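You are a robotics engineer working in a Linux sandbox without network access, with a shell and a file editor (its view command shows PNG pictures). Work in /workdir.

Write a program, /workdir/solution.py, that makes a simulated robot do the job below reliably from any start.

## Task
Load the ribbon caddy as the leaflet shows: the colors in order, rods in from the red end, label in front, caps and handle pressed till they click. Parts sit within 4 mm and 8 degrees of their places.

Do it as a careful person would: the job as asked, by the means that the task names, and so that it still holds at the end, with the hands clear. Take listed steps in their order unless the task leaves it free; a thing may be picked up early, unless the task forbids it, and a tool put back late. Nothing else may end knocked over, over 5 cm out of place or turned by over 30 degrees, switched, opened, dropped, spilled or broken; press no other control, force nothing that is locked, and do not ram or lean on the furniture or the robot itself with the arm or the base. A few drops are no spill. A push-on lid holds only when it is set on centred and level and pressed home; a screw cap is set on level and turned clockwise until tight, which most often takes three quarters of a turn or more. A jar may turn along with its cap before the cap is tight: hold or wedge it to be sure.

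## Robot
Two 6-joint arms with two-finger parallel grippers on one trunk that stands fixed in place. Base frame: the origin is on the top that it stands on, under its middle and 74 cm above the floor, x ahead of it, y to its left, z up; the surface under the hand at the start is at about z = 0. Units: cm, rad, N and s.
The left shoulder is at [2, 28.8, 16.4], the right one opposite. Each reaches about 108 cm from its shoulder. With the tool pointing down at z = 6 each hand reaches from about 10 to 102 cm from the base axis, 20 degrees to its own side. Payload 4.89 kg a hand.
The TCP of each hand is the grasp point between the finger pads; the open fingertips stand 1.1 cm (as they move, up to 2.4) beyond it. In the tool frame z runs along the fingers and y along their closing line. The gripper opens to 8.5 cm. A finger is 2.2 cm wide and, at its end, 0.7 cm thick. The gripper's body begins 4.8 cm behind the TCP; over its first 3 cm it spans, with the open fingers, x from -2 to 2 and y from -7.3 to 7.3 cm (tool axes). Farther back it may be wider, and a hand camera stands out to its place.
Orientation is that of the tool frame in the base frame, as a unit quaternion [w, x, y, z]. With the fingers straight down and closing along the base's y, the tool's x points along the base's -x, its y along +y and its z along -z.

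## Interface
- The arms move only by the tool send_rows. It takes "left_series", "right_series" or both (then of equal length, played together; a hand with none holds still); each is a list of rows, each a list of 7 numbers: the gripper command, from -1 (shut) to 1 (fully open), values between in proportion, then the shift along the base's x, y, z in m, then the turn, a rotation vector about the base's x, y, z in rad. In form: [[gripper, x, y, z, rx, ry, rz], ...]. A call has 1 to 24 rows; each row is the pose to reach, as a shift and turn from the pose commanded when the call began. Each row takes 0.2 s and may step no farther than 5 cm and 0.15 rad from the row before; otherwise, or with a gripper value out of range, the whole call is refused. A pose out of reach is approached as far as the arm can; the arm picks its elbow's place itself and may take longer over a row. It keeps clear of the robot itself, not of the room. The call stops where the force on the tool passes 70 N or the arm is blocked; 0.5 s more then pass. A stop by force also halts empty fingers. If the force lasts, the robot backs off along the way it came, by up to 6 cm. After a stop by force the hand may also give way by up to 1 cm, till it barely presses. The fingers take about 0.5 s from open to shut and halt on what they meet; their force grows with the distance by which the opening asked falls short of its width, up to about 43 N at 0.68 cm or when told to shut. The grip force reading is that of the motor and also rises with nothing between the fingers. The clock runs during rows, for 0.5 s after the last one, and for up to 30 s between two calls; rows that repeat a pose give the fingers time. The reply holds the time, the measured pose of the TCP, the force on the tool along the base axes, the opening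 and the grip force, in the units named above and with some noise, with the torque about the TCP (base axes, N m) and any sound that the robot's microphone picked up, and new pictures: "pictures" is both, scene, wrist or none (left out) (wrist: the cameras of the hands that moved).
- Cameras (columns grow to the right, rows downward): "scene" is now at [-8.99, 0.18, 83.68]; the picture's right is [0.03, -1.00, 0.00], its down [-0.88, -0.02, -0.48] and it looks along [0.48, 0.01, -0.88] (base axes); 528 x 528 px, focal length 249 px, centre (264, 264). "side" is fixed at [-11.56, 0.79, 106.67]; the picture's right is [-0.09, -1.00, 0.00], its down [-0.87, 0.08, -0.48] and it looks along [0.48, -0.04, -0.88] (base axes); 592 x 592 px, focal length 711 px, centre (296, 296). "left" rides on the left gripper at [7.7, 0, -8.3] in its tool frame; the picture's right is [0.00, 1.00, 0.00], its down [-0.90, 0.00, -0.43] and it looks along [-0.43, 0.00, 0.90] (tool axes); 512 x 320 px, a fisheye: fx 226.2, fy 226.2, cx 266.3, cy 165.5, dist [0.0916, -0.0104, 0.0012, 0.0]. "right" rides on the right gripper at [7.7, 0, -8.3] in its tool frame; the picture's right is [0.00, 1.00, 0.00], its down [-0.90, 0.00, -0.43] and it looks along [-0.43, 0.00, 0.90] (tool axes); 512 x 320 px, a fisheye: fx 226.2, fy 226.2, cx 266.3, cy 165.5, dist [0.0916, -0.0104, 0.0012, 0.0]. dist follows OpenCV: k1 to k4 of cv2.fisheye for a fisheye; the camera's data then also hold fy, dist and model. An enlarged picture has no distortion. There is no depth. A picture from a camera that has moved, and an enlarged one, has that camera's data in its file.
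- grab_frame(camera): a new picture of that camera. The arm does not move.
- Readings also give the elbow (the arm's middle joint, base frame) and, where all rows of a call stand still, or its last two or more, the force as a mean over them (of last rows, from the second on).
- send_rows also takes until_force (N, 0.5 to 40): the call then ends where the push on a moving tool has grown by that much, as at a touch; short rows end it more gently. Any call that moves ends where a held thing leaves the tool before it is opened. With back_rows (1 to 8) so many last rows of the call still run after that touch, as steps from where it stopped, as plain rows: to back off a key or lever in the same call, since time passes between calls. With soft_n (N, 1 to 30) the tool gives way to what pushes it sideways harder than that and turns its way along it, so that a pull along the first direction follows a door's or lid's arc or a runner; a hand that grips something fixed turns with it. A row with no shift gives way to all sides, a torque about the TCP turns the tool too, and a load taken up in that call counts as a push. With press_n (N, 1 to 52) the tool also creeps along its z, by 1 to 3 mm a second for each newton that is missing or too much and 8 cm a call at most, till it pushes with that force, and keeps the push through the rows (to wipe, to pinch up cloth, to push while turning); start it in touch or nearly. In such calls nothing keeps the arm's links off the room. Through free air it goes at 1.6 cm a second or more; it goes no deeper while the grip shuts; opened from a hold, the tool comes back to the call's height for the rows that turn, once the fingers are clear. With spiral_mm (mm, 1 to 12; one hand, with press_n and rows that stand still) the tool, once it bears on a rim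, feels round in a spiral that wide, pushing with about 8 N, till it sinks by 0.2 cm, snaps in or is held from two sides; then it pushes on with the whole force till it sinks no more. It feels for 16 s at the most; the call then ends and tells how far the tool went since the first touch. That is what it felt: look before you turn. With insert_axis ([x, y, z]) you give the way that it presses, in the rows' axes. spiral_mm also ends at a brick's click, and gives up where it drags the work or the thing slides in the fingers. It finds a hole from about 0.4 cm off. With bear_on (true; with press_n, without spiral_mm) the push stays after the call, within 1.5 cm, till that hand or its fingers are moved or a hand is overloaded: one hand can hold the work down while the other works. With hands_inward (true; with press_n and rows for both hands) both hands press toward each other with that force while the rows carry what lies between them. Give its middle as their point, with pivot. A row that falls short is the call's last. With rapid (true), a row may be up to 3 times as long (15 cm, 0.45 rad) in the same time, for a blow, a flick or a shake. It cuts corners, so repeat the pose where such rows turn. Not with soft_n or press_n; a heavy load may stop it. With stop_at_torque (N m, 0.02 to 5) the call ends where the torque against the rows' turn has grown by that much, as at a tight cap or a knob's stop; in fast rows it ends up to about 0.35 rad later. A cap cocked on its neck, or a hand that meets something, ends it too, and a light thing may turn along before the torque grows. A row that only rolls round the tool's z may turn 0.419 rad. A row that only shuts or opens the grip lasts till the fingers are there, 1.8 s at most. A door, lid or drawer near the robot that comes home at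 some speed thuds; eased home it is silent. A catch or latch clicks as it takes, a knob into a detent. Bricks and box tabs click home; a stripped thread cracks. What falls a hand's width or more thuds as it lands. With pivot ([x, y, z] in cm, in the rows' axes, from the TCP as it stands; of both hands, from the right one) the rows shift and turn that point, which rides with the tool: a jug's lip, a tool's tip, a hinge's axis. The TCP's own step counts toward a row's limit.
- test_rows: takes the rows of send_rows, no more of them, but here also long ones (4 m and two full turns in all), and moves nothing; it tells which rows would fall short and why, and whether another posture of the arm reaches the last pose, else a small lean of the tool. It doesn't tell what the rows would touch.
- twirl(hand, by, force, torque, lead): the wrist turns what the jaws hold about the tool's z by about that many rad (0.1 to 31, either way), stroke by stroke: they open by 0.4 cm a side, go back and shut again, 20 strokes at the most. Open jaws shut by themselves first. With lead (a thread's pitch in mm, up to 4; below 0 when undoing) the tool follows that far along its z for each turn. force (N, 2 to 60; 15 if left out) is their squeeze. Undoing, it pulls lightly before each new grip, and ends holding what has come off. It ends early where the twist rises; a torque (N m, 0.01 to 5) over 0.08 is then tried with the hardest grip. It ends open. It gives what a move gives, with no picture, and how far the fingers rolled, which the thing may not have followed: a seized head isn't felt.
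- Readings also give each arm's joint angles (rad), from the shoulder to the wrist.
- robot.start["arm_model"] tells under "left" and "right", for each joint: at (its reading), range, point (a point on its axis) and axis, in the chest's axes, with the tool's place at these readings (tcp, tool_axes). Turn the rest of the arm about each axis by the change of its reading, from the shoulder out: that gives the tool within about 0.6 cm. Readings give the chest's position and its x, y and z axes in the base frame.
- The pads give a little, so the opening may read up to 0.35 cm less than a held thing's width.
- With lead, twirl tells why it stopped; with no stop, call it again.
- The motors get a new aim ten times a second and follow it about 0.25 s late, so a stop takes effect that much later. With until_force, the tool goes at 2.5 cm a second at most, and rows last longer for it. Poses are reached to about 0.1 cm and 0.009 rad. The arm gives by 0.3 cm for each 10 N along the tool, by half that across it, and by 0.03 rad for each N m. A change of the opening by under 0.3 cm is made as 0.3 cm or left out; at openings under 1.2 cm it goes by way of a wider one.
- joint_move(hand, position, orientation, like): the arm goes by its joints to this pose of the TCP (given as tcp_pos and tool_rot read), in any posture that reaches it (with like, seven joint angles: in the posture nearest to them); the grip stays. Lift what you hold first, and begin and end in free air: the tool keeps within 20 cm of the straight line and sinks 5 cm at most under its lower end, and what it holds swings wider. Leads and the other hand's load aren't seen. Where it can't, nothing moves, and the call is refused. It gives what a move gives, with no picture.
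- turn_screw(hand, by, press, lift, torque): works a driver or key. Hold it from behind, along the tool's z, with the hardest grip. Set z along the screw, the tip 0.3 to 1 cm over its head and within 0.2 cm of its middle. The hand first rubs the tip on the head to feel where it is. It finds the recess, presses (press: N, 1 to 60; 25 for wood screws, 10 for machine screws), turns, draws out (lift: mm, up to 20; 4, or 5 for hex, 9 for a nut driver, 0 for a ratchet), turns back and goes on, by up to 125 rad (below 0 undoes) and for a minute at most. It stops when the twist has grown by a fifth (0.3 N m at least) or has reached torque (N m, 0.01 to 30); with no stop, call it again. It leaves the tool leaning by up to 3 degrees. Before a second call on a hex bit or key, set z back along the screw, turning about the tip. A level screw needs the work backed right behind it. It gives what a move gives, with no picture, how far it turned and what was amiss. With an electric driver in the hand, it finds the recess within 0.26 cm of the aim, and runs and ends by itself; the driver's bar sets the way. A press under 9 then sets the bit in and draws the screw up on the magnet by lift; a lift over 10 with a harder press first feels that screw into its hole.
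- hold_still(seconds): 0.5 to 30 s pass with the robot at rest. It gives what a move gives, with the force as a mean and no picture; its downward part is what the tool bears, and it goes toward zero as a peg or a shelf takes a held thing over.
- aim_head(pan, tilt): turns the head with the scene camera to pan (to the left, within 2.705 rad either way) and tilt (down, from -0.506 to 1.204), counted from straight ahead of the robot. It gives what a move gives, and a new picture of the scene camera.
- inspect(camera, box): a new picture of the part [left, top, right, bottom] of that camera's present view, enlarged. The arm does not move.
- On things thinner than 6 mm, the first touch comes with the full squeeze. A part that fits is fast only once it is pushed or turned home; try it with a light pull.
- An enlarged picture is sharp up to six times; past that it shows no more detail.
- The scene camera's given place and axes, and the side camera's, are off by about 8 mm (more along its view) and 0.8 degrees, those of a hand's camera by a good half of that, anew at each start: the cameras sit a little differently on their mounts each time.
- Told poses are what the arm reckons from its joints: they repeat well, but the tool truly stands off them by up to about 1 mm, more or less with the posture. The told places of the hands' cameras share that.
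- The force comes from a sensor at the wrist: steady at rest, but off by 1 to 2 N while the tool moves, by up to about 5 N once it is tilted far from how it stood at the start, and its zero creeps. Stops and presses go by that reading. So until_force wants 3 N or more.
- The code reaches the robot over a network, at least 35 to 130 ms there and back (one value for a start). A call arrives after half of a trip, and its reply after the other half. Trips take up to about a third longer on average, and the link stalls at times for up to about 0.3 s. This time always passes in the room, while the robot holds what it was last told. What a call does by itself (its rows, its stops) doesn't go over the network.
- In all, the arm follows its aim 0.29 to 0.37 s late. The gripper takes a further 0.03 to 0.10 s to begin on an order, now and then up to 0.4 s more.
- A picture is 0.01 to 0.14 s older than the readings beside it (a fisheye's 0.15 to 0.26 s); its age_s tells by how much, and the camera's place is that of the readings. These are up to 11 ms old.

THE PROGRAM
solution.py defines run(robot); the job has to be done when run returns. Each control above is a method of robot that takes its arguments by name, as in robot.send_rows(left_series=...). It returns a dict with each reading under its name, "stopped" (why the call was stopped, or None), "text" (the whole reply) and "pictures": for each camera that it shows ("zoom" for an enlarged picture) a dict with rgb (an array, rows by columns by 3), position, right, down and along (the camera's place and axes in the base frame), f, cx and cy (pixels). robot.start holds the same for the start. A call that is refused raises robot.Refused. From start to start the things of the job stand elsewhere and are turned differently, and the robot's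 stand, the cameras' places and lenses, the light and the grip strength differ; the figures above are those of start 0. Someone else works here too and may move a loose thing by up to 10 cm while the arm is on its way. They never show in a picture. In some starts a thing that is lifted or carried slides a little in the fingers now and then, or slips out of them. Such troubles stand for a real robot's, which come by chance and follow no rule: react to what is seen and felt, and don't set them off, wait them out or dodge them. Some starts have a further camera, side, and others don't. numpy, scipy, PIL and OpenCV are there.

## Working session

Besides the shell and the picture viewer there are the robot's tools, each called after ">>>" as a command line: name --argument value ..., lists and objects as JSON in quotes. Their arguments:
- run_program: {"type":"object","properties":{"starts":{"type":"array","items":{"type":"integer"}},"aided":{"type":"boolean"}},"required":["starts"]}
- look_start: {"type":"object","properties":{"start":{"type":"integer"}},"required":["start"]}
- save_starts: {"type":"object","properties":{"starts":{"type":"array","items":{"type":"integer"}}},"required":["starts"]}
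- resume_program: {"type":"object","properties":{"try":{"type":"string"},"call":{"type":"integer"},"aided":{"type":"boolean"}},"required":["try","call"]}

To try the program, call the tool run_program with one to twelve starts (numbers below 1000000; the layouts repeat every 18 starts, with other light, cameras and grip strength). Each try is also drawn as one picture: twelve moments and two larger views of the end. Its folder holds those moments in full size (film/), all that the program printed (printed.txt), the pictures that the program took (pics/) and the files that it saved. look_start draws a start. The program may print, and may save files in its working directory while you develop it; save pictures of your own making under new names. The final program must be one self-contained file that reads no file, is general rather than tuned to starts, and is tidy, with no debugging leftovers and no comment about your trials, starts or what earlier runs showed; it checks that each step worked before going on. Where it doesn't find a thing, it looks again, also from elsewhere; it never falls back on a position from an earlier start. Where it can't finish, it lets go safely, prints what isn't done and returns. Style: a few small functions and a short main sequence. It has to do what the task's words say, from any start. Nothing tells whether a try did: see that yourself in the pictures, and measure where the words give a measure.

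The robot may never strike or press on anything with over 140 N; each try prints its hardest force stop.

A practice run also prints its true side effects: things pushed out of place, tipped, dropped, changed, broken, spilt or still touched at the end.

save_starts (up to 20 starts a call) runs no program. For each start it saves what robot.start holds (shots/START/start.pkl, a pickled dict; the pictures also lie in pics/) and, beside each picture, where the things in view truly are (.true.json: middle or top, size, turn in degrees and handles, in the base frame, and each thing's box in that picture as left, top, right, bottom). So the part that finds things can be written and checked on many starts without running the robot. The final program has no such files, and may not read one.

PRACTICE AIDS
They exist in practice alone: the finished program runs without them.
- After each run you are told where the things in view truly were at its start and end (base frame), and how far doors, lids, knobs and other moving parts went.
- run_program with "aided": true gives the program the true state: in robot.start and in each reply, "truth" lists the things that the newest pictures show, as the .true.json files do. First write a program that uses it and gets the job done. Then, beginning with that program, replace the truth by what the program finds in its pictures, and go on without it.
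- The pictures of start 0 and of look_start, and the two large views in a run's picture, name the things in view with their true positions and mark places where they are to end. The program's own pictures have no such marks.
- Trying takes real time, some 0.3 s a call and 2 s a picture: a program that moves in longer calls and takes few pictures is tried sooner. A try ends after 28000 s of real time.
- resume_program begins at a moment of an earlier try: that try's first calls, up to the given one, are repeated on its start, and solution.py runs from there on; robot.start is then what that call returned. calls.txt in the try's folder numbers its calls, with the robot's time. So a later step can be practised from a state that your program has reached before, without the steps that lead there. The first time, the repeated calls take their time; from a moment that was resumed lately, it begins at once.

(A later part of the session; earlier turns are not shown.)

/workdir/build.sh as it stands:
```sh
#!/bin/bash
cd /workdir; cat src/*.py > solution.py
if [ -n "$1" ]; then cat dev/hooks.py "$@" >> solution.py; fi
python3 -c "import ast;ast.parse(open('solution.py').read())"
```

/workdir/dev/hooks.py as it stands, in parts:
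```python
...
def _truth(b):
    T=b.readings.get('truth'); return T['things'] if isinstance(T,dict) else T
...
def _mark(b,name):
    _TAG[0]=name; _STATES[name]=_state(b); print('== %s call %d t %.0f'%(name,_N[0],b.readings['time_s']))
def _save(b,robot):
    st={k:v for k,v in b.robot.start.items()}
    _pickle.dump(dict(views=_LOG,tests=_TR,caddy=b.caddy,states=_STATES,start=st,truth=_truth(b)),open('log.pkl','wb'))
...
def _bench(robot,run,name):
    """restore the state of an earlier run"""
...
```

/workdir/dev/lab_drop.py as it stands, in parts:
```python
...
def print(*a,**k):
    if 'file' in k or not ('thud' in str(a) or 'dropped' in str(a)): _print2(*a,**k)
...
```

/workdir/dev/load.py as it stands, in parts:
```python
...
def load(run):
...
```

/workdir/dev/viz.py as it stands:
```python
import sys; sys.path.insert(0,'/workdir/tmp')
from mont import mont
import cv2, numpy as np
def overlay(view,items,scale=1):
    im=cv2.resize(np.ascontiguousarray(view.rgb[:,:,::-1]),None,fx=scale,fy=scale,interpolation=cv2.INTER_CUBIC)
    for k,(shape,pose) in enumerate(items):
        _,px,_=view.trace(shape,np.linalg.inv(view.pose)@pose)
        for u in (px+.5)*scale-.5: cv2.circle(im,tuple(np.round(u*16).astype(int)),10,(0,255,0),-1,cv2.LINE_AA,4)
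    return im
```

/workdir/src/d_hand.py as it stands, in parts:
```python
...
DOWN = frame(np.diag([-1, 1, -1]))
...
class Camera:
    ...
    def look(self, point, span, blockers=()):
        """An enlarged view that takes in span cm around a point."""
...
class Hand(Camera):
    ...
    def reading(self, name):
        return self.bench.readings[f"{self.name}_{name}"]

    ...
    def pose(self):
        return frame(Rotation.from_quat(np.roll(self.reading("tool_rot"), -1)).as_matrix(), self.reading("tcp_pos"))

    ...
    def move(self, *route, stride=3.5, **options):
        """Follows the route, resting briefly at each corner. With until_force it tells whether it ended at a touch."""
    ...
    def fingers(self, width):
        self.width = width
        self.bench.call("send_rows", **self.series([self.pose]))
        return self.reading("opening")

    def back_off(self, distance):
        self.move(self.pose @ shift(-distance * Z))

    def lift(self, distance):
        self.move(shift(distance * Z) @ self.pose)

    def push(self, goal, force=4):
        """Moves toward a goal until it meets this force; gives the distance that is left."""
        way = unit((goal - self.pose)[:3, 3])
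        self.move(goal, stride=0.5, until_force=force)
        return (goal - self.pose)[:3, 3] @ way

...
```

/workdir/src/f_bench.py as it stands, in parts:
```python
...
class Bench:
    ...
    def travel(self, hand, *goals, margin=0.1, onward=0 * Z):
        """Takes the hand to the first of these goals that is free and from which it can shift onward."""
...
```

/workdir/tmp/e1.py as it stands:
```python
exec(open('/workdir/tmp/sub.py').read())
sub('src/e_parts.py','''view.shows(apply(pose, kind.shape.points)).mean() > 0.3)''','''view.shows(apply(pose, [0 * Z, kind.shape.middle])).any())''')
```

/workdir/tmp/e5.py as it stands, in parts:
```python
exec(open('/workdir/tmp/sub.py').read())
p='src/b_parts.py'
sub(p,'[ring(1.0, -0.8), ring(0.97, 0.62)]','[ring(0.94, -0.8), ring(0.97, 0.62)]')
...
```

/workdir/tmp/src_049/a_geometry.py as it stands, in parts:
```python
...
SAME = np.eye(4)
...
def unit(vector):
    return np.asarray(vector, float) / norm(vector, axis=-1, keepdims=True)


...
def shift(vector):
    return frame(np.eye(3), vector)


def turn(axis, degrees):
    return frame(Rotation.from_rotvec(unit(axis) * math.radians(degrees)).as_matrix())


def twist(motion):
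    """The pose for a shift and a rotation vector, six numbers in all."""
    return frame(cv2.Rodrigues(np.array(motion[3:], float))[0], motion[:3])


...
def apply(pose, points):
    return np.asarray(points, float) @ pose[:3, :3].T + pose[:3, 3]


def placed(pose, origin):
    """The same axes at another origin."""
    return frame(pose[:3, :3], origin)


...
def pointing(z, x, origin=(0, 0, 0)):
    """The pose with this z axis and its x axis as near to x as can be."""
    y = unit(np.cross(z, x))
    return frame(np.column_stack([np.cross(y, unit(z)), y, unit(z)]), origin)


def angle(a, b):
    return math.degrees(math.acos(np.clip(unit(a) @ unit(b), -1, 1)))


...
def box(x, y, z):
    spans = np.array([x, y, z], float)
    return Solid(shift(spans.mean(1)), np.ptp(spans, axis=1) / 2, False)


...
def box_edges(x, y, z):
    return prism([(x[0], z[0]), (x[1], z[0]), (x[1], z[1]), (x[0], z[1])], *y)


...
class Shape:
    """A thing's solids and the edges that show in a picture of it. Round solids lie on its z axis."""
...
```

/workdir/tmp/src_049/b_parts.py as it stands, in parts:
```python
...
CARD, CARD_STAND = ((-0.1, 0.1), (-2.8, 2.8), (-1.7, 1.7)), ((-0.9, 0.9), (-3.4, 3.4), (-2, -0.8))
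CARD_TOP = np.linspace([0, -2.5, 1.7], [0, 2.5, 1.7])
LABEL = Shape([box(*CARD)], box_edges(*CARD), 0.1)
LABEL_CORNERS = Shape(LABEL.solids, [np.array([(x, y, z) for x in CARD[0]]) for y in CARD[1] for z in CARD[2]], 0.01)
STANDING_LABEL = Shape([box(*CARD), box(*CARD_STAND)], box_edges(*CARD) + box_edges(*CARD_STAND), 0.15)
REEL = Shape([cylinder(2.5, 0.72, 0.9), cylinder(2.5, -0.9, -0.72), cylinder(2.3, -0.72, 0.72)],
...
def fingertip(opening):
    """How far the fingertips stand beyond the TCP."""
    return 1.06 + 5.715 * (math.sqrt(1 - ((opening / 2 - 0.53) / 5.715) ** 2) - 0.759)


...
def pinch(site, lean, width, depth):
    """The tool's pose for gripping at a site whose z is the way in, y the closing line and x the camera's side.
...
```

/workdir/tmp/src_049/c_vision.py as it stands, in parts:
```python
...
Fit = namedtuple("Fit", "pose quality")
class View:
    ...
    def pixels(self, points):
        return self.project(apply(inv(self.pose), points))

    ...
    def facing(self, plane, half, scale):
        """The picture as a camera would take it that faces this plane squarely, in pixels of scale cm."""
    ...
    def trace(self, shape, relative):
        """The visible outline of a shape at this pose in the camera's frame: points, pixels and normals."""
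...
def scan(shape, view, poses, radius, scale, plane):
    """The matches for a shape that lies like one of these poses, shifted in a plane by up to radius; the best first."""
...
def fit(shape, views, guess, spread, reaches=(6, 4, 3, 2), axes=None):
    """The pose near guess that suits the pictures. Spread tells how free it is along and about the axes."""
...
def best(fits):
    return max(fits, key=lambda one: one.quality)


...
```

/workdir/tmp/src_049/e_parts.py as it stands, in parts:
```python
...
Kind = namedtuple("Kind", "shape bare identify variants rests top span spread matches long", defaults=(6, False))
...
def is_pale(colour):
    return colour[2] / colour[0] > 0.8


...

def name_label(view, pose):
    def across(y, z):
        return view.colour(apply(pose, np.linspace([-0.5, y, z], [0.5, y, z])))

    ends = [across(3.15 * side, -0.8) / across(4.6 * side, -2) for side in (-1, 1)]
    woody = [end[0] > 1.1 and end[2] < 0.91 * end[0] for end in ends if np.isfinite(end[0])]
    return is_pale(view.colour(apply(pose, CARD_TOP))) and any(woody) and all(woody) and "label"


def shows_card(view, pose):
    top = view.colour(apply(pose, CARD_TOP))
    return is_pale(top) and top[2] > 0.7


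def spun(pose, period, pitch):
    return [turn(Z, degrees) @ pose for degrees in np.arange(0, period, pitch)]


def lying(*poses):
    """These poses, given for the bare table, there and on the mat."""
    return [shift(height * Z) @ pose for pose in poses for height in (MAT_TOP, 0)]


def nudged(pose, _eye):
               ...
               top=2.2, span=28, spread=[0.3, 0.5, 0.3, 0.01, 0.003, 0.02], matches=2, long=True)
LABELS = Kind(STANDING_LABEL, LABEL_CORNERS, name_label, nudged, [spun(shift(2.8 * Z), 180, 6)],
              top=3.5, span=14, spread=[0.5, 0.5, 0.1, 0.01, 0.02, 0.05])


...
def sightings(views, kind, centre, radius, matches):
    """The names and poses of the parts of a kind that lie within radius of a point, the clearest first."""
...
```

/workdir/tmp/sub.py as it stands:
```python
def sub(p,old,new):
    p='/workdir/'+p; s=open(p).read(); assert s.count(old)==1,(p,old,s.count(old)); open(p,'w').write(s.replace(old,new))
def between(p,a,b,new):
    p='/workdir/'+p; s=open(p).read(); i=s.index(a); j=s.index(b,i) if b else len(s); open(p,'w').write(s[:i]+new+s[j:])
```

```bash
cd /workdir; export OMP_NUM_THREADS=1 OPENBLAS_NUM_THREADS=1; sed -n 653,672p runs/050_start406/calls.txt | tr '\n' ';'; python - <<'EOF'
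exec(open('/workdir/dev/load.py').read())
L=load('050_start406'); d=[d for d in L['views'] if d['call']==671][0]; v=d['view']
print(v.size,v.focal)
F=[fit(LABEL,[v],shift([21.1,-15.2,1.7])@turn(Y,t),[.5,.5,.5,.1,.1,.1],(10,6,4,3,2),SAME) for t in (-115,-105,-125)]
s=best(F); print([f.quality for f in F],s.pose)
pl=s.pose@pointing(-X if apply(inv(s.pose),v.pose[:3,3])[0]<0 else X,Y,0*Z); pl=pl@shift(0.1*Z)
f=v.facing(pl,3.2,0.008)
cv2.imwrite('tmp/a.png',np.hstack([f.rgb[:,:,::-1],cv2.resize(overlay(v,[(LABEL,s.pose)],2),(800,800))]))
print(pl)
EOF
```

```text
653 1062.2 s test_rows;654 1066.1 s send_rows;655 1066.1 s inspect;656 1066.3 s test_rows;657 1070.2 s send_rows;658 1070.2 s test_rows;659 1072.1 s send_rows;660 1072.2 s test_rows;661 1076.0 s send_rows;662 1076.1 s inspect;663 1076.3 s test_rows;664 1079.3 s send_rows;665 1079.4 s inspect;666 1081.2 s test_rows;667 1083.0 s send_rows;668 1083.0 s inspect;669 1085.1 s test_rows;670 1089.3 s send_rows;671 1089.4 s inspect;672 1090.0 s test_rows;[512 512] 756.9
[np.float64(0.7694937839317905), np.float64(0.7611652197563319), np.float64(0.7543468760939572)] [[ -0.487  -0.002  -0.874  21.177]
 [  0.017   1.     -0.012 -15.105]
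 [  0.873  -0.021  -0.487   1.524]
 [  0.      0.      0.      1.   ]]
[[ -0.002  -0.874  -0.487  21.128]
 [  1.     -0.012   0.017 -15.104]
 [ -0.021  -0.487   0.873   1.611]
 [  0.      0.      0.      1.   ]]
```

View /workdir/tmp/a.png

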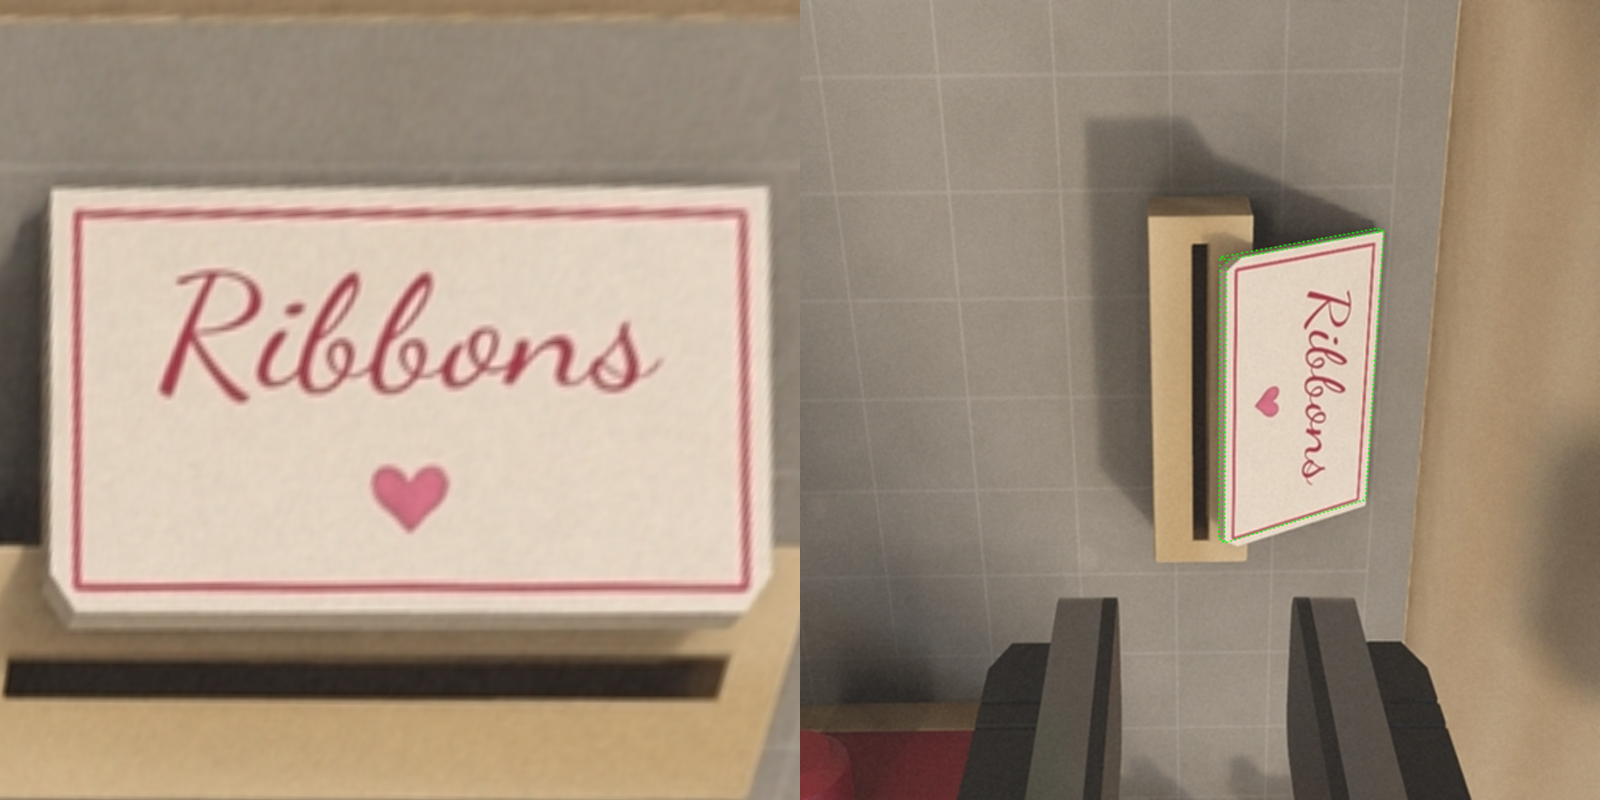

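```bash
cd /workdir; cat > dev/lab2.py <<'EOF'
def _lab(b,h):
    h.look(apply(h.pose,3*Z),14)
    return [(t['centre'],t['tilt'],t['yaw']) for t in _truth(b) if 'label' in t['name']]
def run(robot):
    b=_bench(robot,'050_start406','label'); _B[0]=b; h=b.right; b.label.pose=None
    try:
        h.width=7
        g=pinch(placed(DOWN,[20.7,-15.2,0.95]),0,5.6,0)
        b.travel(h,shift(5*Z)@g); print('short',h.push(g,5)); print('shut',h.fingers(0),h.reading('finger_force'),_lab(b,h))
        h.lift(4); print('lifted',h.fingers(0),_lab(b,h))
        t=shift([6,-9,0])@g; h.move(shift(4*Z)@t); print('down',h.push(shift(-1*Z)@t,3),h.pose[2,3]); h.fingers(7); h.lift(3); r=_lab(b,h); print('laid',r)
        for clear in (0.15,0.08,0.0,-0.05):
            c=r[0][0]; g=pinch(placed(turn(Z,r[0][2]+90)@DOWN,[c[0],c[1],0.8]),0,5.6,0)
            h.move(shift(2*Z)@g); s=h.push(shift(-1*Z)@g,4); z=h.pose[2,3]; print('touch tip z',z-fingertip(7),h.reading('wrist_force'))
            h.back_off(fingertip(5.6)-fingertip(7)+clear); print('tip z',h.pose[2,3]-fingertip(5.6),'shut',h.fingers(0),h.reading('wrist_force'))
            h.lift(2); print(clear,'lifted',h.fingers(0),_lab(b,h)); h.lift(-1.8); h.fingers(7); h.lift(3); r=_lab(b,h); print('laid',r)
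    finally: _mark(b,'end'); _save(b,robot)
EOF
./build.sh dev/lab2.py; python -c "import solution"
```

```text
(no output)
```

>>> resume_program --try "050_start406" --call 662 --aided true

```text
start 406: the program crashed; ended at 1100 s after 18 calls; force stops 0; side effects: rc label is still touched; picture: runs/051_start406/film.png
truly, at the start (base frame, cm): purple satin reel middle [35.8, -15.3, 1.7], turned -110.0 degrees; blue satin reel middle [31.6, 20.7, 1.7], turned -56.0 degrees; green satin reel middle [27.1, -28.2, 1.7], turned 32.0 degrees; yellow satin reel middle [39.6, 23.5, 1.7], turned 90.0 degrees; black satin reel middle [44.9, -16.4, 1.7], turned -9.0 degrees; white satin reel middle [31.0, 36.3, 1.3], turned 82.0 degrees; pink satin reel middle [48.1, -24.4, 1.4], turned 125.0 degrees; red satin reel middle [41.8, 34.9, 1.6], turned 7.0 degrees; orange satin reel middle [16.5, -16.0, 1.3], turned 120.0 degrees; brown satin reel middle [18.0, 31.1, 1.6], turned -49.0 degrees; red headed rod middle [23.6, 2.1, 2.4], turned -180.0 degrees; red headed rod middle [20.0, 2.1, 2.4], turned -180.0 degrees; caddy label middle [23.0, -15.2, 2.8], turned -90.0 degrees; white rod cap middle [23.6, 15.9, 1.6], turned -91.0 degrees; white rod cap middle [23.0, 21.8, 1.6], turned -90.0 degrees; caddy handle middle [44.7, 2.3, 1.5], turned -90.0 degrees
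truly, at the end (base frame, cm): purple satin reel middle [38.3, 8.9, 4.6], turned 180.0 degrees; blue satin reel middle [38.3, 5.6, 4.6], turned 0.0 degrees; green satin reel middle [38.3, 2.2, 4.6], turned 0.0 degrees; yellow satin reel middle [38.3, -1.0, 4.6], turned 0.0 degrees; black satin reel middle [38.3, -4.3, 4.6], turned 0.0 degrees; white satin reel middle [30.7, 8.9, 4.6], turned 0.0 degrees; pink satin reel middle [30.7, 5.6, 4.6], turned 180.0 degrees; red satin reel middle [30.7, 2.3, 4.6], turned 0.0 degrees; orange satin reel middle [30.7, -1.0, 4.6], turned 180.0 degrees; brown satin reel middle [30.7, -4.3, 4.6], turned 180.0 degrees; red headed rod middle [38.4, 2.1, 4.5], turned 180.0 degrees; red headed rod middle [30.7, 2.1, 4.5], turned 180.0 degrees; caddy label middle [26.1, -26.5, 14.9], turned -90.0 degrees; white rod cap middle [38.4, 13.1, 4.5], turned 180.0 degrees; white rod cap middle [30.7, 13.1, 4.5], turned 180.0 degrees; caddy handle middle [34.5, 2.3, 10.7], turned 90.0 degrees
 [635] short -0.017554199698613597
 [637] shut 5.59 28.1 [([20.9, -15.2, 1.7], 117, -90.0)]
 [640] lifted 5.59 [([20.8, -15.2, 5.7], 117, -90.0)]
 [642] down 0.9828293909671102 2.9
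 [645] laid [([27.2, -24.2, 0.9], 90, -90.0)]
 [647] touch tip z 0.8550294725231744 [1.7, 0.2, 0.9]
 [649] tip z 1.0028470616076233 shut 0.0 [-1.0, 1.6, 8.1]
 [650]   [650] stopped stopped in row 2 (right hand): the held thing left the tool; the commanded pose is now the measured one
Traceback (most recent call last):
  File "solution.py", line 1781, in run
    h.lift(2); print(clear,'lifted',h.fingers(0),_lab(b,h)); h.lift(-1.8); h.fingers(7); h.lift(3); r=_lab(b,h); print('laid',r)
    ~~~~~~^^^
  File "solution.py", line 635, in lift
    self.move(shift(distance * Z) @ self.pose)
    ~~~~~~~~~^^^^^^^^^^^^^^^^^^^^^^^^^^^^^^^^^
  File "solution.py", line 623, in move
    raise Trouble(f"the {self.name} hand was stopped: {stopped or 'it fell short'}")
<run_path>.Trouble: the right hand was stopped: stopped in row 2 (right hand): the held thing left the tool; the commanded pose is now the measured one
```

```bash
cd /workdir; sed -i 's/for clear in (0.15,0.08,0.0,-0.05):/for clear in (-0.08,-0.04,0.0,0.03,0.06):/' dev/lab2.py; ./build.sh dev/lab2.py; python -c "import solution"
```

```text
(no output)
```

>>> resume_program --try "050_start406" --call 662 --aided true

```text
start 406: the program ran to its end; ended at 1147 s after 68 calls; force stops 1, the hardest at 70 N; side effects: none; picture: runs/052_start406/film.png
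truly, at the start (base frame, cm): purple satin reel middle [35.8, -15.3, 1.7], turned -110.0 degrees; blue satin reel middle [31.6, 20.7, 1.7], turned -56.0 degrees; green satin reel middle [27.1, -28.2, 1.7], turned 32.0 degrees; yellow satin reel middle [39.6, 23.5, 1.7], turned 90.0 degrees; black satin reel middle [44.9, -16.4, 1.7], turned -9.0 degrees; white satin reel middle [31.0, 36.3, 1.3], turned 82.0 degrees; pink satin reel middle [48.1, -24.4, 1.4], turned 125.0 degrees; red satin reel middle [41.8, 34.9, 1.6], turned 7.0 degrees; orange satin reel middle [16.5, -16.0, 1.3], turned 120.0 degrees; brown satin reel middle [18.0, 31.1, 1.6], turned -49.0 degrees; red headed rod middle [23.6, 2.1, 2.4], turned -180.0 degrees; red headed rod middle [20.0, 2.1, 2.4], turned -180.0 degrees; caddy label middle [23.0, -15.2, 2.8], turned -90.0 degrees; white rod cap middle [23.6, 15.9, 1.6], turned -91.0 degrees; white rod cap middle [23.0, 21.8, 1.6], turned -90.0 degrees; caddy handle middle [44.7, 2.3, 1.5], turned -90.0 degrees
truly, at the end (base frame, cm): purple satin reel middle [38.3, 8.9, 4.6], turned 180.0 degrees; blue satin reel middle [38.3, 5.6, 4.6], turned 0.0 degrees; green satin reel middle [38.3, 2.2, 4.6], turned 0.0 degrees; yellow satin reel middle [38.3, -1.0, 4.6], turned 0.0 degrees; black satin reel middle [38.3, -4.3, 4.6], turned 0.0 degrees; white satin reel middle [30.7, 8.9, 4.6], turned 0.0 degrees; pink satin reel middle [30.7, 5.6, 4.6], turned 180.0 degrees; red satin reel middle [30.7, 2.3, 4.6], turned 0.0 degrees; orange satin reel middle [30.7, -1.0, 4.6], turned 180.0 degrees; brown satin reel middle [30.7, -4.3, 4.6], turned 180.0 degrees; red headed rod middle [38.4, 2.1, 4.5], turned 180.0 degrees; red headed rod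 middle [30.7, 2.1, 4.5], turned 180.0 degrees; caddy label middle [27.1, -24.0, 0.9], turned -90.0 degrees; white rod cap middle [38.4, 13.1, 4.5], turned 180.0 degrees; white rod cap middle [30.7, 13.1, 4.5], turned 180.0 degrees; caddy handle middle [34.5, 2.3, 10.7], turned 90.0 degrees
 [635] short 0.0028670215884071624
 [637] shut 5.59 27.5 [([21.1, -15.2, 1.8], 116, -91.0)]
 [640] lifted 5.59 [([21.1, -15.3, 5.8], 116, -91.0)]
 [642] down 0.8927193051070114 2.81
 [645] laid [([27.2, -24.2, 0.9], 90, -90.0)]
 [647] touch tip z 0.8450294725231746 [1.7, 1.1, 0.8]
 [649] tip z 0.742847061607623 shut 5.59 [2.1, 1.8, 2.5]
 [652] -0.08 lifted 5.59 [([27.2, -24.1, 3.0], 90, -90.0)]
 [656] laid [([27.2, -24.1, 0.9], 90, -90.0)]
 [658] touch tip z 0.8650294725231746 [1.8, 1.6, 1.7]
 [660] tip z 0.7928470616076229 shut 5.59 [0.9, 0.6, 2.4]
 [663] -0.04 lifted 5.59 [([27.2, -24.1, 2.9], 90, -90.0)]
 [667] laid [([27.1, -24.1, 0.9], 90, -90.0)]
 [669] touch tip z 0.8550294725231744 [1.7, 1.4, 1.3]
 [671]   [671] stopped stopped in row 1 (right hand): the force on the tool passed its limit at 70 N (the readings are from after the stop); the commanded pose is now the measured one
 [671] tip z 0.8028470616076231 shut 5.59 [-0.2, 0.2, 2.0]
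 [674] 0.0 lifted 5.59 [([27.1, -24.0, 3.0], 90, -90.0)]
 [678] laid [([27.1, -24.0, 0.9], 90, -90.0)]
 [680] touch tip z 0.8550294725231744 [1.0, 0.5, -1.0]
 [682] tip z 0.7828470616076231 shut 5.59 [1.1, 0.3, 1.3]
 [685] 0.03 lifted 5.59 [([27.1, -24.0, 3.0], 90, -90.0)]
 [689] laid [([27.1, -24.0, 0.9], 90, -90.0)]
 [691] touch tip z 0.8550294725231744 [1.7, 0.7, 1.2]
 [693] tip z 0.892847061607623 shut 5.55 [0.7, 0.8, -1.2]
 [696] 0.06 lifted 5.55 [([27.1, -24.0, 2.8], 90, -90.0)]
 [700] laid [([27.1, -24.0, 0.9], 90, -90.0)]
```

```bash
cd /workdir; export OMP_NUM_THREADS=1 OPENBLAS_NUM_THREADS=1; for f in runs/04[568]_start*/trace.txt runs/050*/trace.txt; do sed -n '/== label/,$p' $f | grep "load right" | sed "s|^|$(echo $f | cut -c6-17) |" | cut -c1-100; done | awk '{ $2="";$3="";$4="";$5=""; print}' | sed 's/ at .*//' | paste - - ; python - <<'EOF'
exec(open('/workdir/dev/load.py').read())
ims=[]
for run in ('050_start411','050_start410','050_start403'):
    L=load(run); d=[d for d in L['views'] if d['step']=='label' and d['tag']=='check_load'][0]; e=[d for d in L['views'] if d['step']=='label' and d['tag']=='check_seat'][0]
    a,b=(d['tools']['right']@x['grips']['right'] for x in (d,e))
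    im=overlay(d['view'],[(LABEL,a)],2)[:,362:662]; im2=overlay(d['view'],[(LABEL,b)],2)[:,362:662]
    ims+=[im,im2]
cv2.imwrite('tmp/a.png',np.hstack(ims))
EOF
```

```text
045_start198     [-0. 0. 0.01] [ 0. -1.67 -0.49]	045_start199     [-0.15 0.1 0.21] [-0. -0.89 0.03]
045_start200     [-0.08 0. 0.23] [ 0. -0.95 -0.14]	045_start201     [-0.08 0. 0.22] [ 0. -1.18 -0.16]
045_start202     [-0.09 -0.1 0.18] [ 0. -0.94 0.02]	045_start203     [-0.14 -0. 0.24] [ 0. -0.96 -0.09]
045_start204     [-0.14 -0.1 0.22] [ 0. -1.23 -0.1 ]	045_start205     [-0.1 0. 0.18] [ 0. -0.74 -0.07]
045_start206     [-0.02 -0. 0.01] [-0. -2.16 0.26]	045_start207     [-0.06 -0. -0. ] [-0. -1.34 0.03]
045_start208     [0.01 0. 0.02] [ 0. -1.14 -0.21]	045_start209     [-0.12 0. 0.28] [ 0. -1.18 -0.13]
046_start210     [-0.13 0. 0.23] [ 0. -1.22 -0.07]	046_start211     [-0.09 0. 0.22] [ 0. -1.25 0.01]
046_start212     [-0.18 0. 0.24] [-0. -1.05 0.09]	046_start213     [-0.1 0. 0.2] [-0. -1.16 0.08]
046_start214     [-0.11 0. 0.25] [ 0. -1.24 -0.23]	046_start215     [-0.01 -0. 0.01] [ 0. -1.2 -0.28]
046_start229     [-0.01 -0.1 0.01] [ 0. -1.32 -0.06]	046_start238     [-0.15 -0. 0.25] [ 0. -0.97 -0.02]
046_start247     [0.02 0. 0.02] [ 0. -1.44 -0.07]	046_start252     [-0.01 -0. 0.01] [-0. -1.19 0.04]
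046_start265     [-0.04 -0.1 -0. ] [ 0. -1.4 -0.03]	048_start300     [ 0.03 -0.1 -0.06] [-0. -0.04 0.05]
048_start301     [-0.19 0. 0.23] [ 0. -1.2 0.07]	048_start302     [-0.13 0. 0.21] [ 0. -1.22 -0.1 ]
048_start303     [-0.11 0. 0.21] [ 0. -1.1 0.05]	048_start304     [-0.03 0. 0.01] [ 0. -1.17 -0.03]
048_start305     [-0.07 0. 0.07] [ 0. -1.63 -0.03]	048_start306     [-0.14 -0.1 0.19] [-0. -1.01 0.04]
048_start307     [-0.12 0. 0.25] [-0. -0.69 0.22]	048_start308     [-0.18 0. 0.23] [ 0. -1.15 -0.47]
048_start309     [-0.06 0. 0.21] [ 0. -1.02 -0.11]	048_start310     [-0.12 -0. 0.25] [-0. -1. 0.11]
050_start400     [-0.11 0.1 0.19] [-0. -0.98 0.1 ]	050_start401     [-0.01 0.1 0.02] [-0. -1.61 0.06]
050_start402     [-0.11 0.1 0.22] [-0. -0.91 0.08]	050_start403     [-0.08 0. 0.24] [-0. -0.91 0.15]
050_start404     [-0.09 0. 0.19] [ 0. -0.78 -0.05]	050_start405     [-0.01 0.1 -0.02] [ 0. -1.54 -0.04]
050_start406     [1.65 0.5 0.07] [ 0.03 -24.25 0.13]	050_start406     [ 1.68 -0.1 0.12] [ 0.04 -24.19 0.2 ]
050_start406     [1.67 0.4 0.12] [ 0. -15.5 0.03]	050_start407     [-0.18 -0. 0.31] [ 0. -1.28 0.01]
050_start408     [-0.01 0. 0.01] [-0. -1.04 0.03]	050_start409     [-0.05 -0. -0. ] [-0. -1.49 0.04]
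050_start410     [-0.03 0.1 0.01] [-0. -1.49 0.1 ]	050_start411     [0.71 0.01 1.4 ] [-0.01 -5.6 -0.16]
```

View /workdir/tmp/a.png

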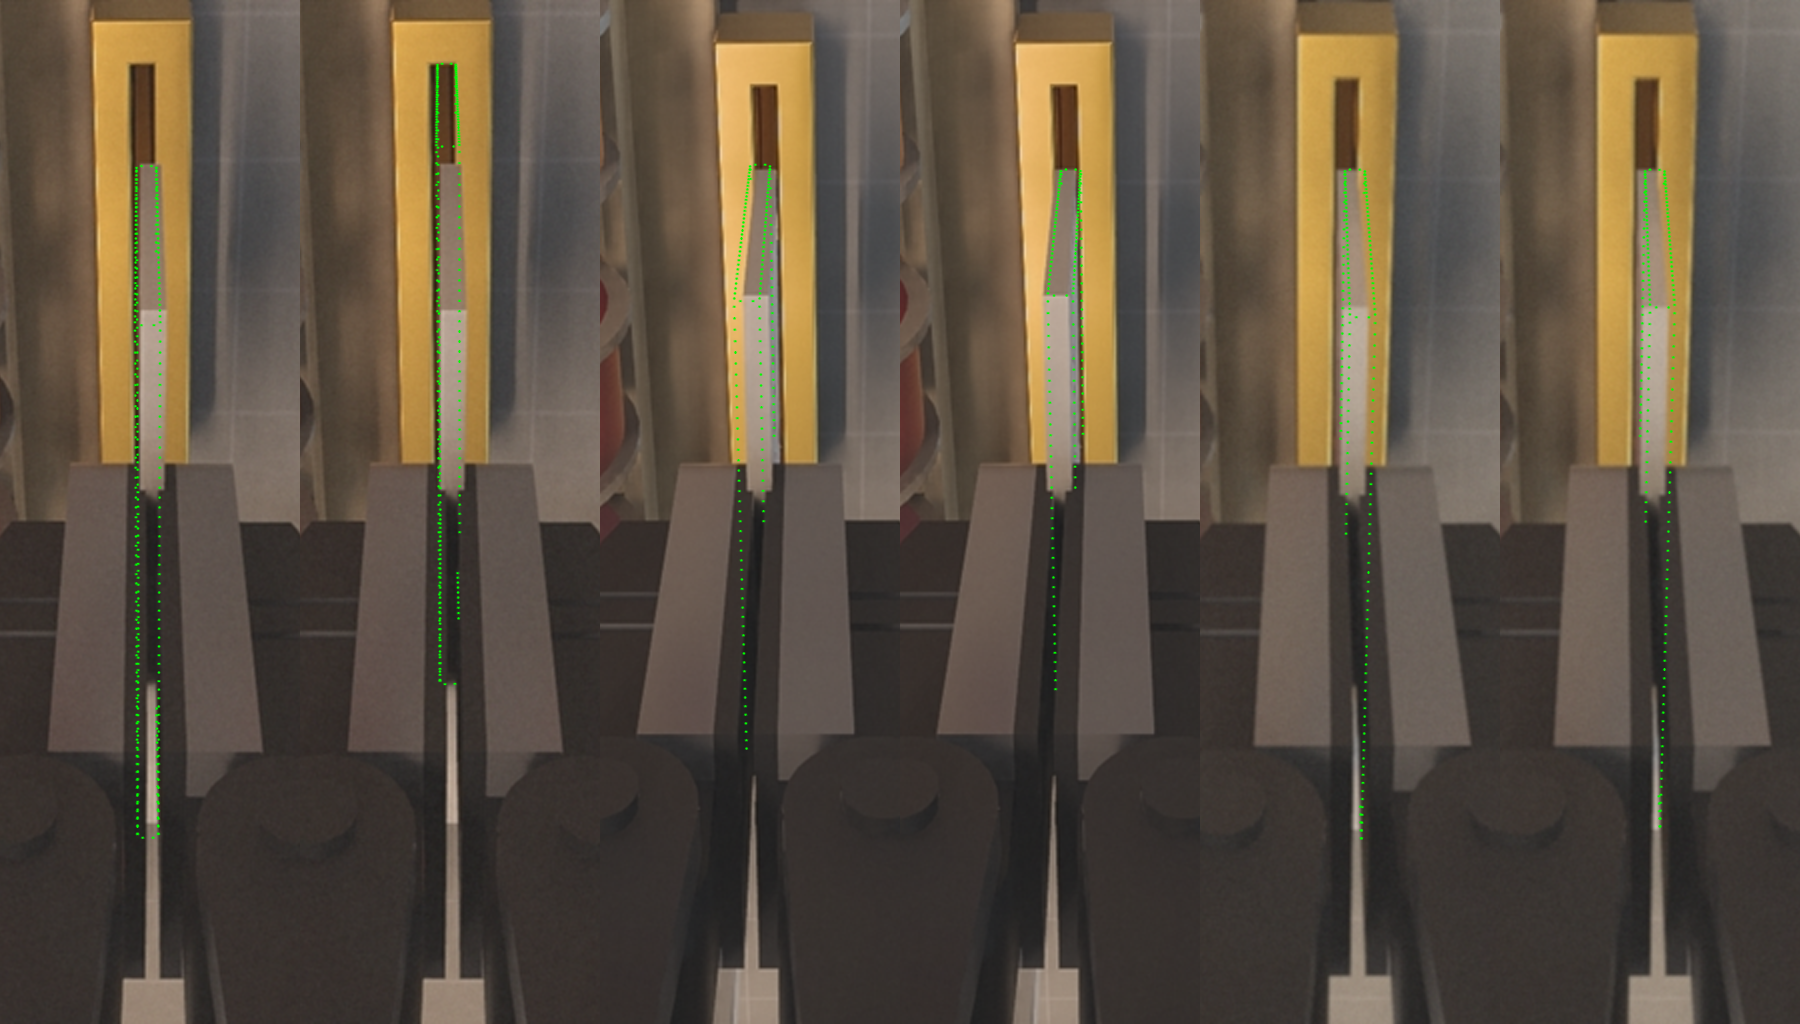

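```bash
cd /workdir; python - <<'EOF'
import glob,re
import numpy as np
for f in sorted(glob.glob('/workdir/runs/04[568]_start*/trace.txt')+glob.glob('/workdir/runs/050_start*/trace.txt')):
    step=''; out=[]; last=''
    for l in open(f):
        if '== ' in l: step=l.split('== ')[1].split(' call')[0]
        if 'shut' in l: last=l.split()[3]
        if ' load ' in l and step!='label':
            v=[np.array(x.split(),float) for x in re.findall(r'\[([-\d. e]+)\]',l)[1:]]
            if np.linalg.norm(v[0])>0.45: out.append('%s w%s %s %s'%(step,last,v[0],v[1][1] if len(v)>1 else ''))
        if 'left the tool' in l and 'Trying' not in l: out.append('DROP '+step)
    if out: print(f.split('/')[3][-3:],' | '.join(out))
EOF
```

```text
200 green reel w1.79 [0.04 0.01 0.66] 18.52 | DROP blue reel | purple reel w1.79 [ 0.08 -0.03  0.63] 4.61 | DROP pink reel
202 purple reel w1.8 [ 0.01 -0.01  0.57] 16.14
203 blue reel w1.79 [ 0.15 -0.04 -0.44] 11.55
204 black reel w1.8 [0.07 0.06 0.58] 0.33
208 brown reel w1.8 [0.13 0.01 0.53] -8.54
240 DROP cap1
265 DROP black reel
302 purple reel w1.8 [0.02 0.01 0.61] -28.98
304 white reel w4.97 [-0.25  0.03  0.85] -5.43 | DROP handle
305 DROP green reel | red reel w1.79 [0.13 0.01 0.46] 26.03 | DROP handle | DROP handle
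306 orange reel w1.78 [ 0.01 -0.07  0.64] -19.85
309 orange reel w1.8 [-0.    0.05  0.65] 2.86 | DROP cap0
312 DROP cap0 | DROP cap1
402 DROP handle
405 DROP brown reel | DROP label
406 DROP handle | DROP label
408 black reel w1.81 [0.05 0.08 0.5 ] 30.53 | DROP cap0
409 DROP yellow reel | brown reel w4.95 [0.09 0.01 1.47] 5.88 | DROP cap0
```

```bash
cd /workdir; export OMP_NUM_THREADS=1 OPENBLAS_NUM_THREADS=1; cp -r src tmp/src_050; cat > tmp/e7.py <<'EOF'
exec(open('/workdir/tmp/sub.py').read())
between('src/b_parts.py','CARD_TOP = ','STANDING_LABEL','''PRINTED_FRAME = box_edges(CARD[0], (-2.63, 2.63), (-1.53, 1.53)) + box_edges(CARD[0], (-2.55, 2.55), (-1.45, 1.45))
LABEL = Shape([box(*CARD)], box_edges(*CARD) + PRINTED_FRAME, 0.15)
''')
between('src/e_parts.py','def name_label(','def spun(','''def name_label(view, pose):
    def across(y, z):
        return view.colour(apply(pose, np.linspace([-0.5, y, z], [0.5, y, z])))

    ends = [across(3.15 * side, -0.8) / across(4.6 * side, -2) for side in (-1, 1)]
    woody = [end[0] > 1.1 and end[2] < 0.91 * end[0] for end in ends if np.isfinite(end[0])]
    card = [is_pale(view.colour(apply(pose, np.linspace([0, -2.5, z], [0, 2.5, z])))) for z in (-0.7, 1.7)]
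    return all(card) and any(woody) and all(woody) and "label"


def name_fallen_label(view, pose):
    """Knows the label by its red frame, and its foot by the heart."""
    face = math.copysign(0.1, apply(inv(pose), view.pose[:3, 3])[0])

    def redness(half, z):
        colour = view.colour(apply(pose, np.linspace([face, -half, z], [face, half, z])))
        return np.log(colour[0] / colour[1]) if colour[2] > 0.85 * colour[1] else -1

    blank, line, heart, opposite = redness(2.3, 1.2), redness(2.3, 1.49), redness(0.15, -0.75), redness(0.6, 0.75)
    return abs(blank) < 0.12 and line > blank + 0.05 and not -1 < heart < opposite + 0.1 and "label"


''')
sub('src/e_parts.py','''LABELS = Kind(STANDING_LABEL, LABEL_CORNERS, name_label, nudged, [spun(shift(2.8 * Z), 180, 6)],
              top=3.5, span=14, spread=[0.5, 0.5, 0.1, 0.01, 0.02, 0.05])
''','''LABELS = Kind(STANDING_LABEL, LABEL, name_label, nudged, [spun(shift(2.8 * Z), 180, 6)],
              top=3.5, span=14, spread=[0.5, 0.5, 0.1, 0.01, 0.02, 0.05])
FALLEN_LABELS = Kind(LABEL, LABEL, name_fallen_label, flipped,
                     [spun(shift(z * Z) @ turn(Y, tilt), 360, 6)
                      for z, tilt in ((0.7, 90), (1.7, 65), (3.6, 27), (3.3, 0))],
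                     top=2.5, span=14, spread=[0.5, 0.5, 0.7, 0.15, 0.15, 0.05], matches=2)
''')
EOF
python tmp/e7.py; cat > tmp/l1.py <<'EOF'
exec(open('/workdir/dev/load.py').read())
import time
def tl(L,d):
    T=d['truth'] or L['truth'] or []
    return [(x['centre'],x['tilt'],x['yaw']) for x in T if 'label' in x['name']]
ims=[]
for run,sel in [('042_start%d'%k,lambda V:V[-1:]) for k in range(108,116)]+[('050_start406',lambda V:[d for d in V if d['call'] in (665,668,671,701,710)]),('052_start406',lambda V:V[2:4])]:
    L=load(run)
    for d in sel(L['views']):
        v=d['view']; close=d['tag']!='regard'; t0=time.time()
        T=tl(L,d); c=np.array(T[0][0]) if close and T else d['point']
        S=sightings([v],FALLEN_LABELS,c,1.7 if close else 12,1 if close else 2)
        S2=sightings([v],LABELS,c,1.7 if close else 12,1 if close else 6)
        print(run,d['call'],d['tag'],T,[(p[:3,3].round(2),round(angle(p[:3,2],Z))) for _,p in S],'standing',[p[:3,3].round(1) for _,p in S2],'%.1fs'%(time.time()-t0))
        im=overlay(v,[(LABEL,p) for _,p in S],2)
        if not close and T:
            q=(v.pixels(np.array([T[0][0]]))[0]*2).astype(int); im=np.pad(im,((200,200),(200,200),(0,0)))[q[1]:q[1]+400,q[0]:q[0]+400]
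        ims.append(cv2.resize(im,(400,400),interpolation=cv2.INTER_AREA))
while len(ims)%4: ims.append(ims[0]*0)
cv2.imwrite('tmp/a.png',np.vstack([np.hstack(ims[k:k+4]) for k in range(0,len(ims),4)]))
EOF
python tmp/l1.py
```

```text
042_start108 714 regard [([18.8, -15.5, 3.5], 27, -90.0)] [] standing [] 4.7s
042_start109 733 regard [([27.3, 2.1, 3.8], 27, -90.0)] [] standing [] 3.9s
042_start110 974 regard [([26.6, -0.1, 2.5], 0, -87.0)] [(array([27.38,  2.36,  3.31]), 5)] standing [] 4.6s
042_start111 922 regard [([23.9, -10.6, 3.5], 28, -90.0)] [] standing [] 5.4s
042_start112 764 regard [([21.2, 0.3, 4.1], 0, -90.0)] [] standing [] 4.2s
042_start113 716 regard [([26.4, 0.4, 4.1], 0, -90.0)] [] standing [] 5.0s
042_start114 723 regard [([21.1, -5.2, 1.8], 121, -90.0)] [(array([21.26, -5.23,  2.25]), 93), (array([35.13,  1.67,  3.7 ]), 11)] standing [] 5.2s
042_start115 848 regard [([23.0, -15.1, 2.8], 0, -91.0)] [] standing [array([ 23. , -15.2,   2.9])] 5.3s
050_start406 665 regard [] [(array([ 21.16, -15.2 ,   2.02]), 69)] standing [] 5.0s
050_start406 668 regard [] [(array([ 21.22, -15.24,   2.04]), 83)] standing [array([ 23.8, -15.2,   2.9])] 5.2s
050_start406 671 examine [] [(array([ 21.39, -15.28,   2.23]), 117)] standing [array([ 23.1, -15.2,   3. ])] 1.8s
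050_start406 701 regard [] [] standing [] 5.4s
050_start406 710 regard [] [(array([ 21.31, -15.23,   1.48]), 88)] standing [] 5.4s
052_start406 645 _lab [([27.2, -24.2, 0.9], 90, -90.0)] [(array([ 27.22, -24.25,   1.1 ]), 90)] standing [] 1.5s
052_start406 652 _lab [([27.2, -24.1, 3.0], 90, -90.0)] [] standing [] 1.5s
```

```bash
cd /workdir; export OMP_NUM_THREADS=1 OPENBLAS_NUM_THREADS=1; sed -n 1,21p src/a_geometry.py; cat > tmp/l2.py <<'EOF'
exec(open('/workdir/dev/load.py').read())
import time
from scipy.ndimage import map_coordinates, gaussian_filter
FACE = np.stack(np.meshgrid(0, np.linspace(-2.8, 2.8, 71), np.linspace(-1.7, 1.7, 43)), -1)[:, 0]
def label_ink():
    y, z = abs(FACE[..., 1]), FACE[..., 2]
    frame_line = abs(np.maximum(y - 2.59, abs(z) - 1.49)) < 0.04
    return frame_line + (np.hypot(y, z + 0.77) < 0.27) + 0.3 * ((y < 1.9) & (abs(z - 0.4) < 0.4))
INK=label_ink()
def fit_print(_shape, views, guess, spread, axes):
    view = views[0]
    redness = np.minimum(np.log(view.smooth + 5) @ [1, -2, 1] - np.log(view.white) @ [.5, -1, .5], 0.6)
    def posed(x):
        motion = twist(x * spread)
        return shift(motion[:3, 3]) @ placed(motion @ guess, guess[:3, 3])
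    face = FACE + math.copysign(0.1, apply(inv(guess), view.pose[:3, 3])[0]) * X
    def pattern(image, blur):
        image = gaussian_filter(image, blur).ravel()
        return unit(image - image.mean()+1e-9)
    def misses(x, blur):
        seen = map_coordinates(redness, np.moveaxis(view.pixels(apply(posed(x), face)), 2, 0)[::-1], order=1, mode="nearest")
        return np.r_[pattern(seen, blur) - pattern(INK, blur), 0.03 * x]
    x = np.zeros(6)
    for blur in (3, 1.5, 1):
        x = least_squares(misses, x, args=(blur,), max_nfev=12).x
    return Fit(posed(x), 1 - (misses(x, 1)[:-6] ** 2).sum() / 2)
def tl(L,d):
    T=d['truth'] or L['truth'] or []
    return [(x['centre'],x['tilt'],x['yaw']) for x in T if 'label' in x['name']]
def find(view,centre,radius,matches,kind=FALLEN_LABELS):
    eye, origin = view.pose[:3, 3], shift([*centre[:2], 0])
    scale = np.clip(1.5 * norm(eye - centre) / view.focal, 0.04, 0.1); roughs=[]
    for rests in kind.rests:
        found = scan(kind.shape, view, [origin @ rest for rest in rests], radius, scale, origin @ shift(kind.top * Z))
        roughs += list(itertools.islice(found, matches))
    F=[(fit_print(None,[view],s,np.array(kind.spread),SAME),r.quality) for r in roughs for s in kind.variants(r.pose,eye)]
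    return sorted(F,key=lambda f:-f[0].quality)
ims=[]
for run,sel in [('042_start%d'%k,lambda V:V[-1:]) for k in range(108,116)]+[('050_start406',lambda V:[d for d in V if d['call'] in (665,668,671,701,710)]),('052_start406',lambda V:V[2:3])]:
    L=load(run)
    for d in sel(L['views']):
        v=d['view']; close=d['tag']!='regard'; t0=time.time()
        T=tl(L,d) or [([21.1,-15.2,1.7],117,-90)]; c=np.array(T[0][0]) if close and T else d['point']
        F=find(v,c,1.7 if close else 12,1 if close else 2)
        print(run,d['call'],d['tag'],T,'%.1fs'%(time.time()-t0)); 
        for f,q in F[:4]: print('      %.2f (%.2f)'%(f.quality,q),f.pose[:3,3].round(2),round(angle(f.pose[:3,2],Z)))
        im=overlay(v,[(LABEL,F[0][0].pose)],2)
        if not close and T:
            q=(v.pixels(np.array([T[0][0]]))[0]*2).astype(int); im=np.pad(im,((200,200),(200,200),(0,0)))[q[1]+50:q[1]+350,q[0]+50:q[0]+350]
        ims.append(cv2.resize(im,(400,400),interpolation=cv2.INTER_AREA))
while len(ims)%4: ims.append(ims[0]*0)
cv2.imwrite('tmp/a.png',np.vstack([np.hstack(ims[k:k+4]) for k in range(0,len(ims),4)]))
EOF
python tmp/l2.py
```

```text
"""Loads the ribbon caddy: reels, rods, caps, handle and label, in the leaflet's order.

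Lengths are in cm and poses are 4 x 4 matrices. The caddy's frame has its origin on the table
under the caddy's middle, x toward its back, y toward its white end and z up.
"""
import contextlib
import itertools
import math
from collections import namedtuple

import cv2
import numpy as np
from numpy.linalg import inv, norm
from scipy.optimize import least_squares
from scipy.spatial.distance import cdist
from scipy.spatial.transform import Rotation

X, Y, Z = np.eye(3)
SAME = np.eye(4)


042_start108 714 regard [([18.8, -15.5, 3.5], 27, -90.0)] 5.3s
      0.21 (0.44) [ 15.2  -20.11   1.82] 60
      0.19 (0.68) [ 24.61 -12.65   5.98] 169
      0.19 (0.52) [ 26.69 -10.85   1.63] 125
      0.18 (0.52) [ 27.24 -10.6   -0.09] 87
042_start109 733 regard [([27.3, 2.1, 3.8], 27, -90.0)] 6.4s
      0.78 (0.62) [27.27  2.09  3.94] 27
      0.66 (0.63) [27.54  2.22  2.57] 121
      0.66 (0.55) [27.55  2.22  2.53] 121
      0.46 (0.62) [27.33  2.1   5.03] 170
042_start110 974 regard [([26.6, -0.1, 2.5], 0, -87.0)] 5.2s
      0.30 (0.54) [31.55 10.92  1.67] 55
      0.30 (0.60) [31.85 11.41  0.14] 105
      0.22 (0.49) [36.58  9.53  5.94] 95
      0.22 (0.64) [27.42  2.2   3.14] 156
042_start111 922 regard [([23.9, -10.6, 3.5], 28, -90.0)] 4.1s
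      0.25 (0.46) [33.13  1.86 -2.54] 122
      0.23 (0.69) [30.91 -7.74  2.79] 168
      0.22 (0.57) [ 22.41 -14.84   0.76] 159
      0.21 (0.75) [31.06 -8.01  4.32] 26
042_start112 764 regard [([21.2, 0.3, 4.1], 0, -90.0)] 4.2s
      0.32 (0.47) [30.59  0.6   5.16] 121
      0.29 (0.60) [26.95 11.3   1.84] 124
      0.29 (0.60) [27.26 11.59  0.92] 96
      0.29 (0.72) [25.02 10.52  5.75] 19
042_start113 716 regard [([26.4, 0.4, 4.1], 0, -90.0)] 6.0s
      0.32 (0.53) [35.73  0.73  4.89] 126
      0.28 (0.60) [32.69 12.51 -1.92] 78
      0.27 (0.58) [30.87  8.91  2.57] 27
      0.27 (0.51) [37.76  3.15 -0.41] 48
042_start114 723 regard [([21.1, -5.2, 1.8], 121, -90.0)] 5.7s
      0.85 (0.77) [21.1  -5.25  2.46] 119
      0.82 (0.75) [21.07 -5.25  2.39] 81
      0.27 (0.77) [20.83 -5.22  5.17] 124
      0.26 (0.75) [20.9  -5.21  4.79] 125
042_start115 848 regard [([23.0, -15.1, 2.8], 0, -91.0)] 4.1s
      0.40 (0.51) [ 22.14 -15.93   5.15] 114
      0.27 (0.57) [31.6  -4.36  4.36] 143
      0.25 (0.71) [29.74 -7.42  4.99] 10
      0.22 (0.71) [30.71 -6.32  2.05] 176
050_start406 665 regard [([21.1, -15.2, 1.7], 117, -90)] 4.1s
      0.86 (0.80) [ 21.11 -15.2    2.4 ] 119
      0.84 (0.79) [ 21.09 -15.2    2.31] 82
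      0.44 (0.56) [ 22.15 -15.2    3.12] 18
      0.42 (0.56) [ 21.52 -15.2    2.92] 171
050_start406 668 regard [([21.1, -15.2, 1.7], 117, -90)] 3.9s
      0.86 (0.79) [ 21.09 -15.23   2.43] 119
      0.84 (0.78) [ 21.07 -15.23   2.35] 81
      0.46 (0.57) [ 22.11 -15.2    3.59] 26
      0.41 (0.57) [ 21.51 -15.24   2.97] 170
050_start406 671 examine [([21.1, -15.2, 1.7], 117, -90)] 1.8s
      0.85 (0.77) [ 21.26 -15.37   2.34] 120
      0.85 (0.62) [ 21.26 -15.37   2.34] 120
      0.27 (0.77) [ 21.27 -15.34   2.27] 60
      0.24 (0.52) [ 22.74 -13.    -0.32] 28
050_start406 701 regard [([21.1, -15.2, 1.7], 117, -90)] 4.0s
      0.33 (0.60) [32.52 11.71 -1.4 ] 115
      0.32 (0.56) [32.35 11.58 -0.93] 118
      0.31 (0.83) [30.85 11.97  4.24] 25
      0.29 (0.60) [30.49  7.9   7.19] 135
050_start406 710 regard [([21.1, -15.2, 1.7], 117, -90)] 3.9s
      0.86 (0.79) [ 21.1  -15.24   2.41] 120
      0.84 (0.78) [ 21.08 -15.24   2.32] 80
      0.45 (0.57) [ 22.05 -15.21   3.81] 23
      0.26 (0.66) [ 24.15 -16.32   2.68] 15
052_start406 645 _lab [([27.2, -24.2, 0.9], 90, -90.0)] 1.7s
      0.87 (0.76) [ 27.1  -24.26   1.28] 91
      0.87 (0.54) [ 27.09 -24.26   1.29] 91
      0.64 (0.40) [ 27.26 -24.3    1.24] 161
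      0.36 (0.40) [ 26.68 -24.29   1.31] 5
```

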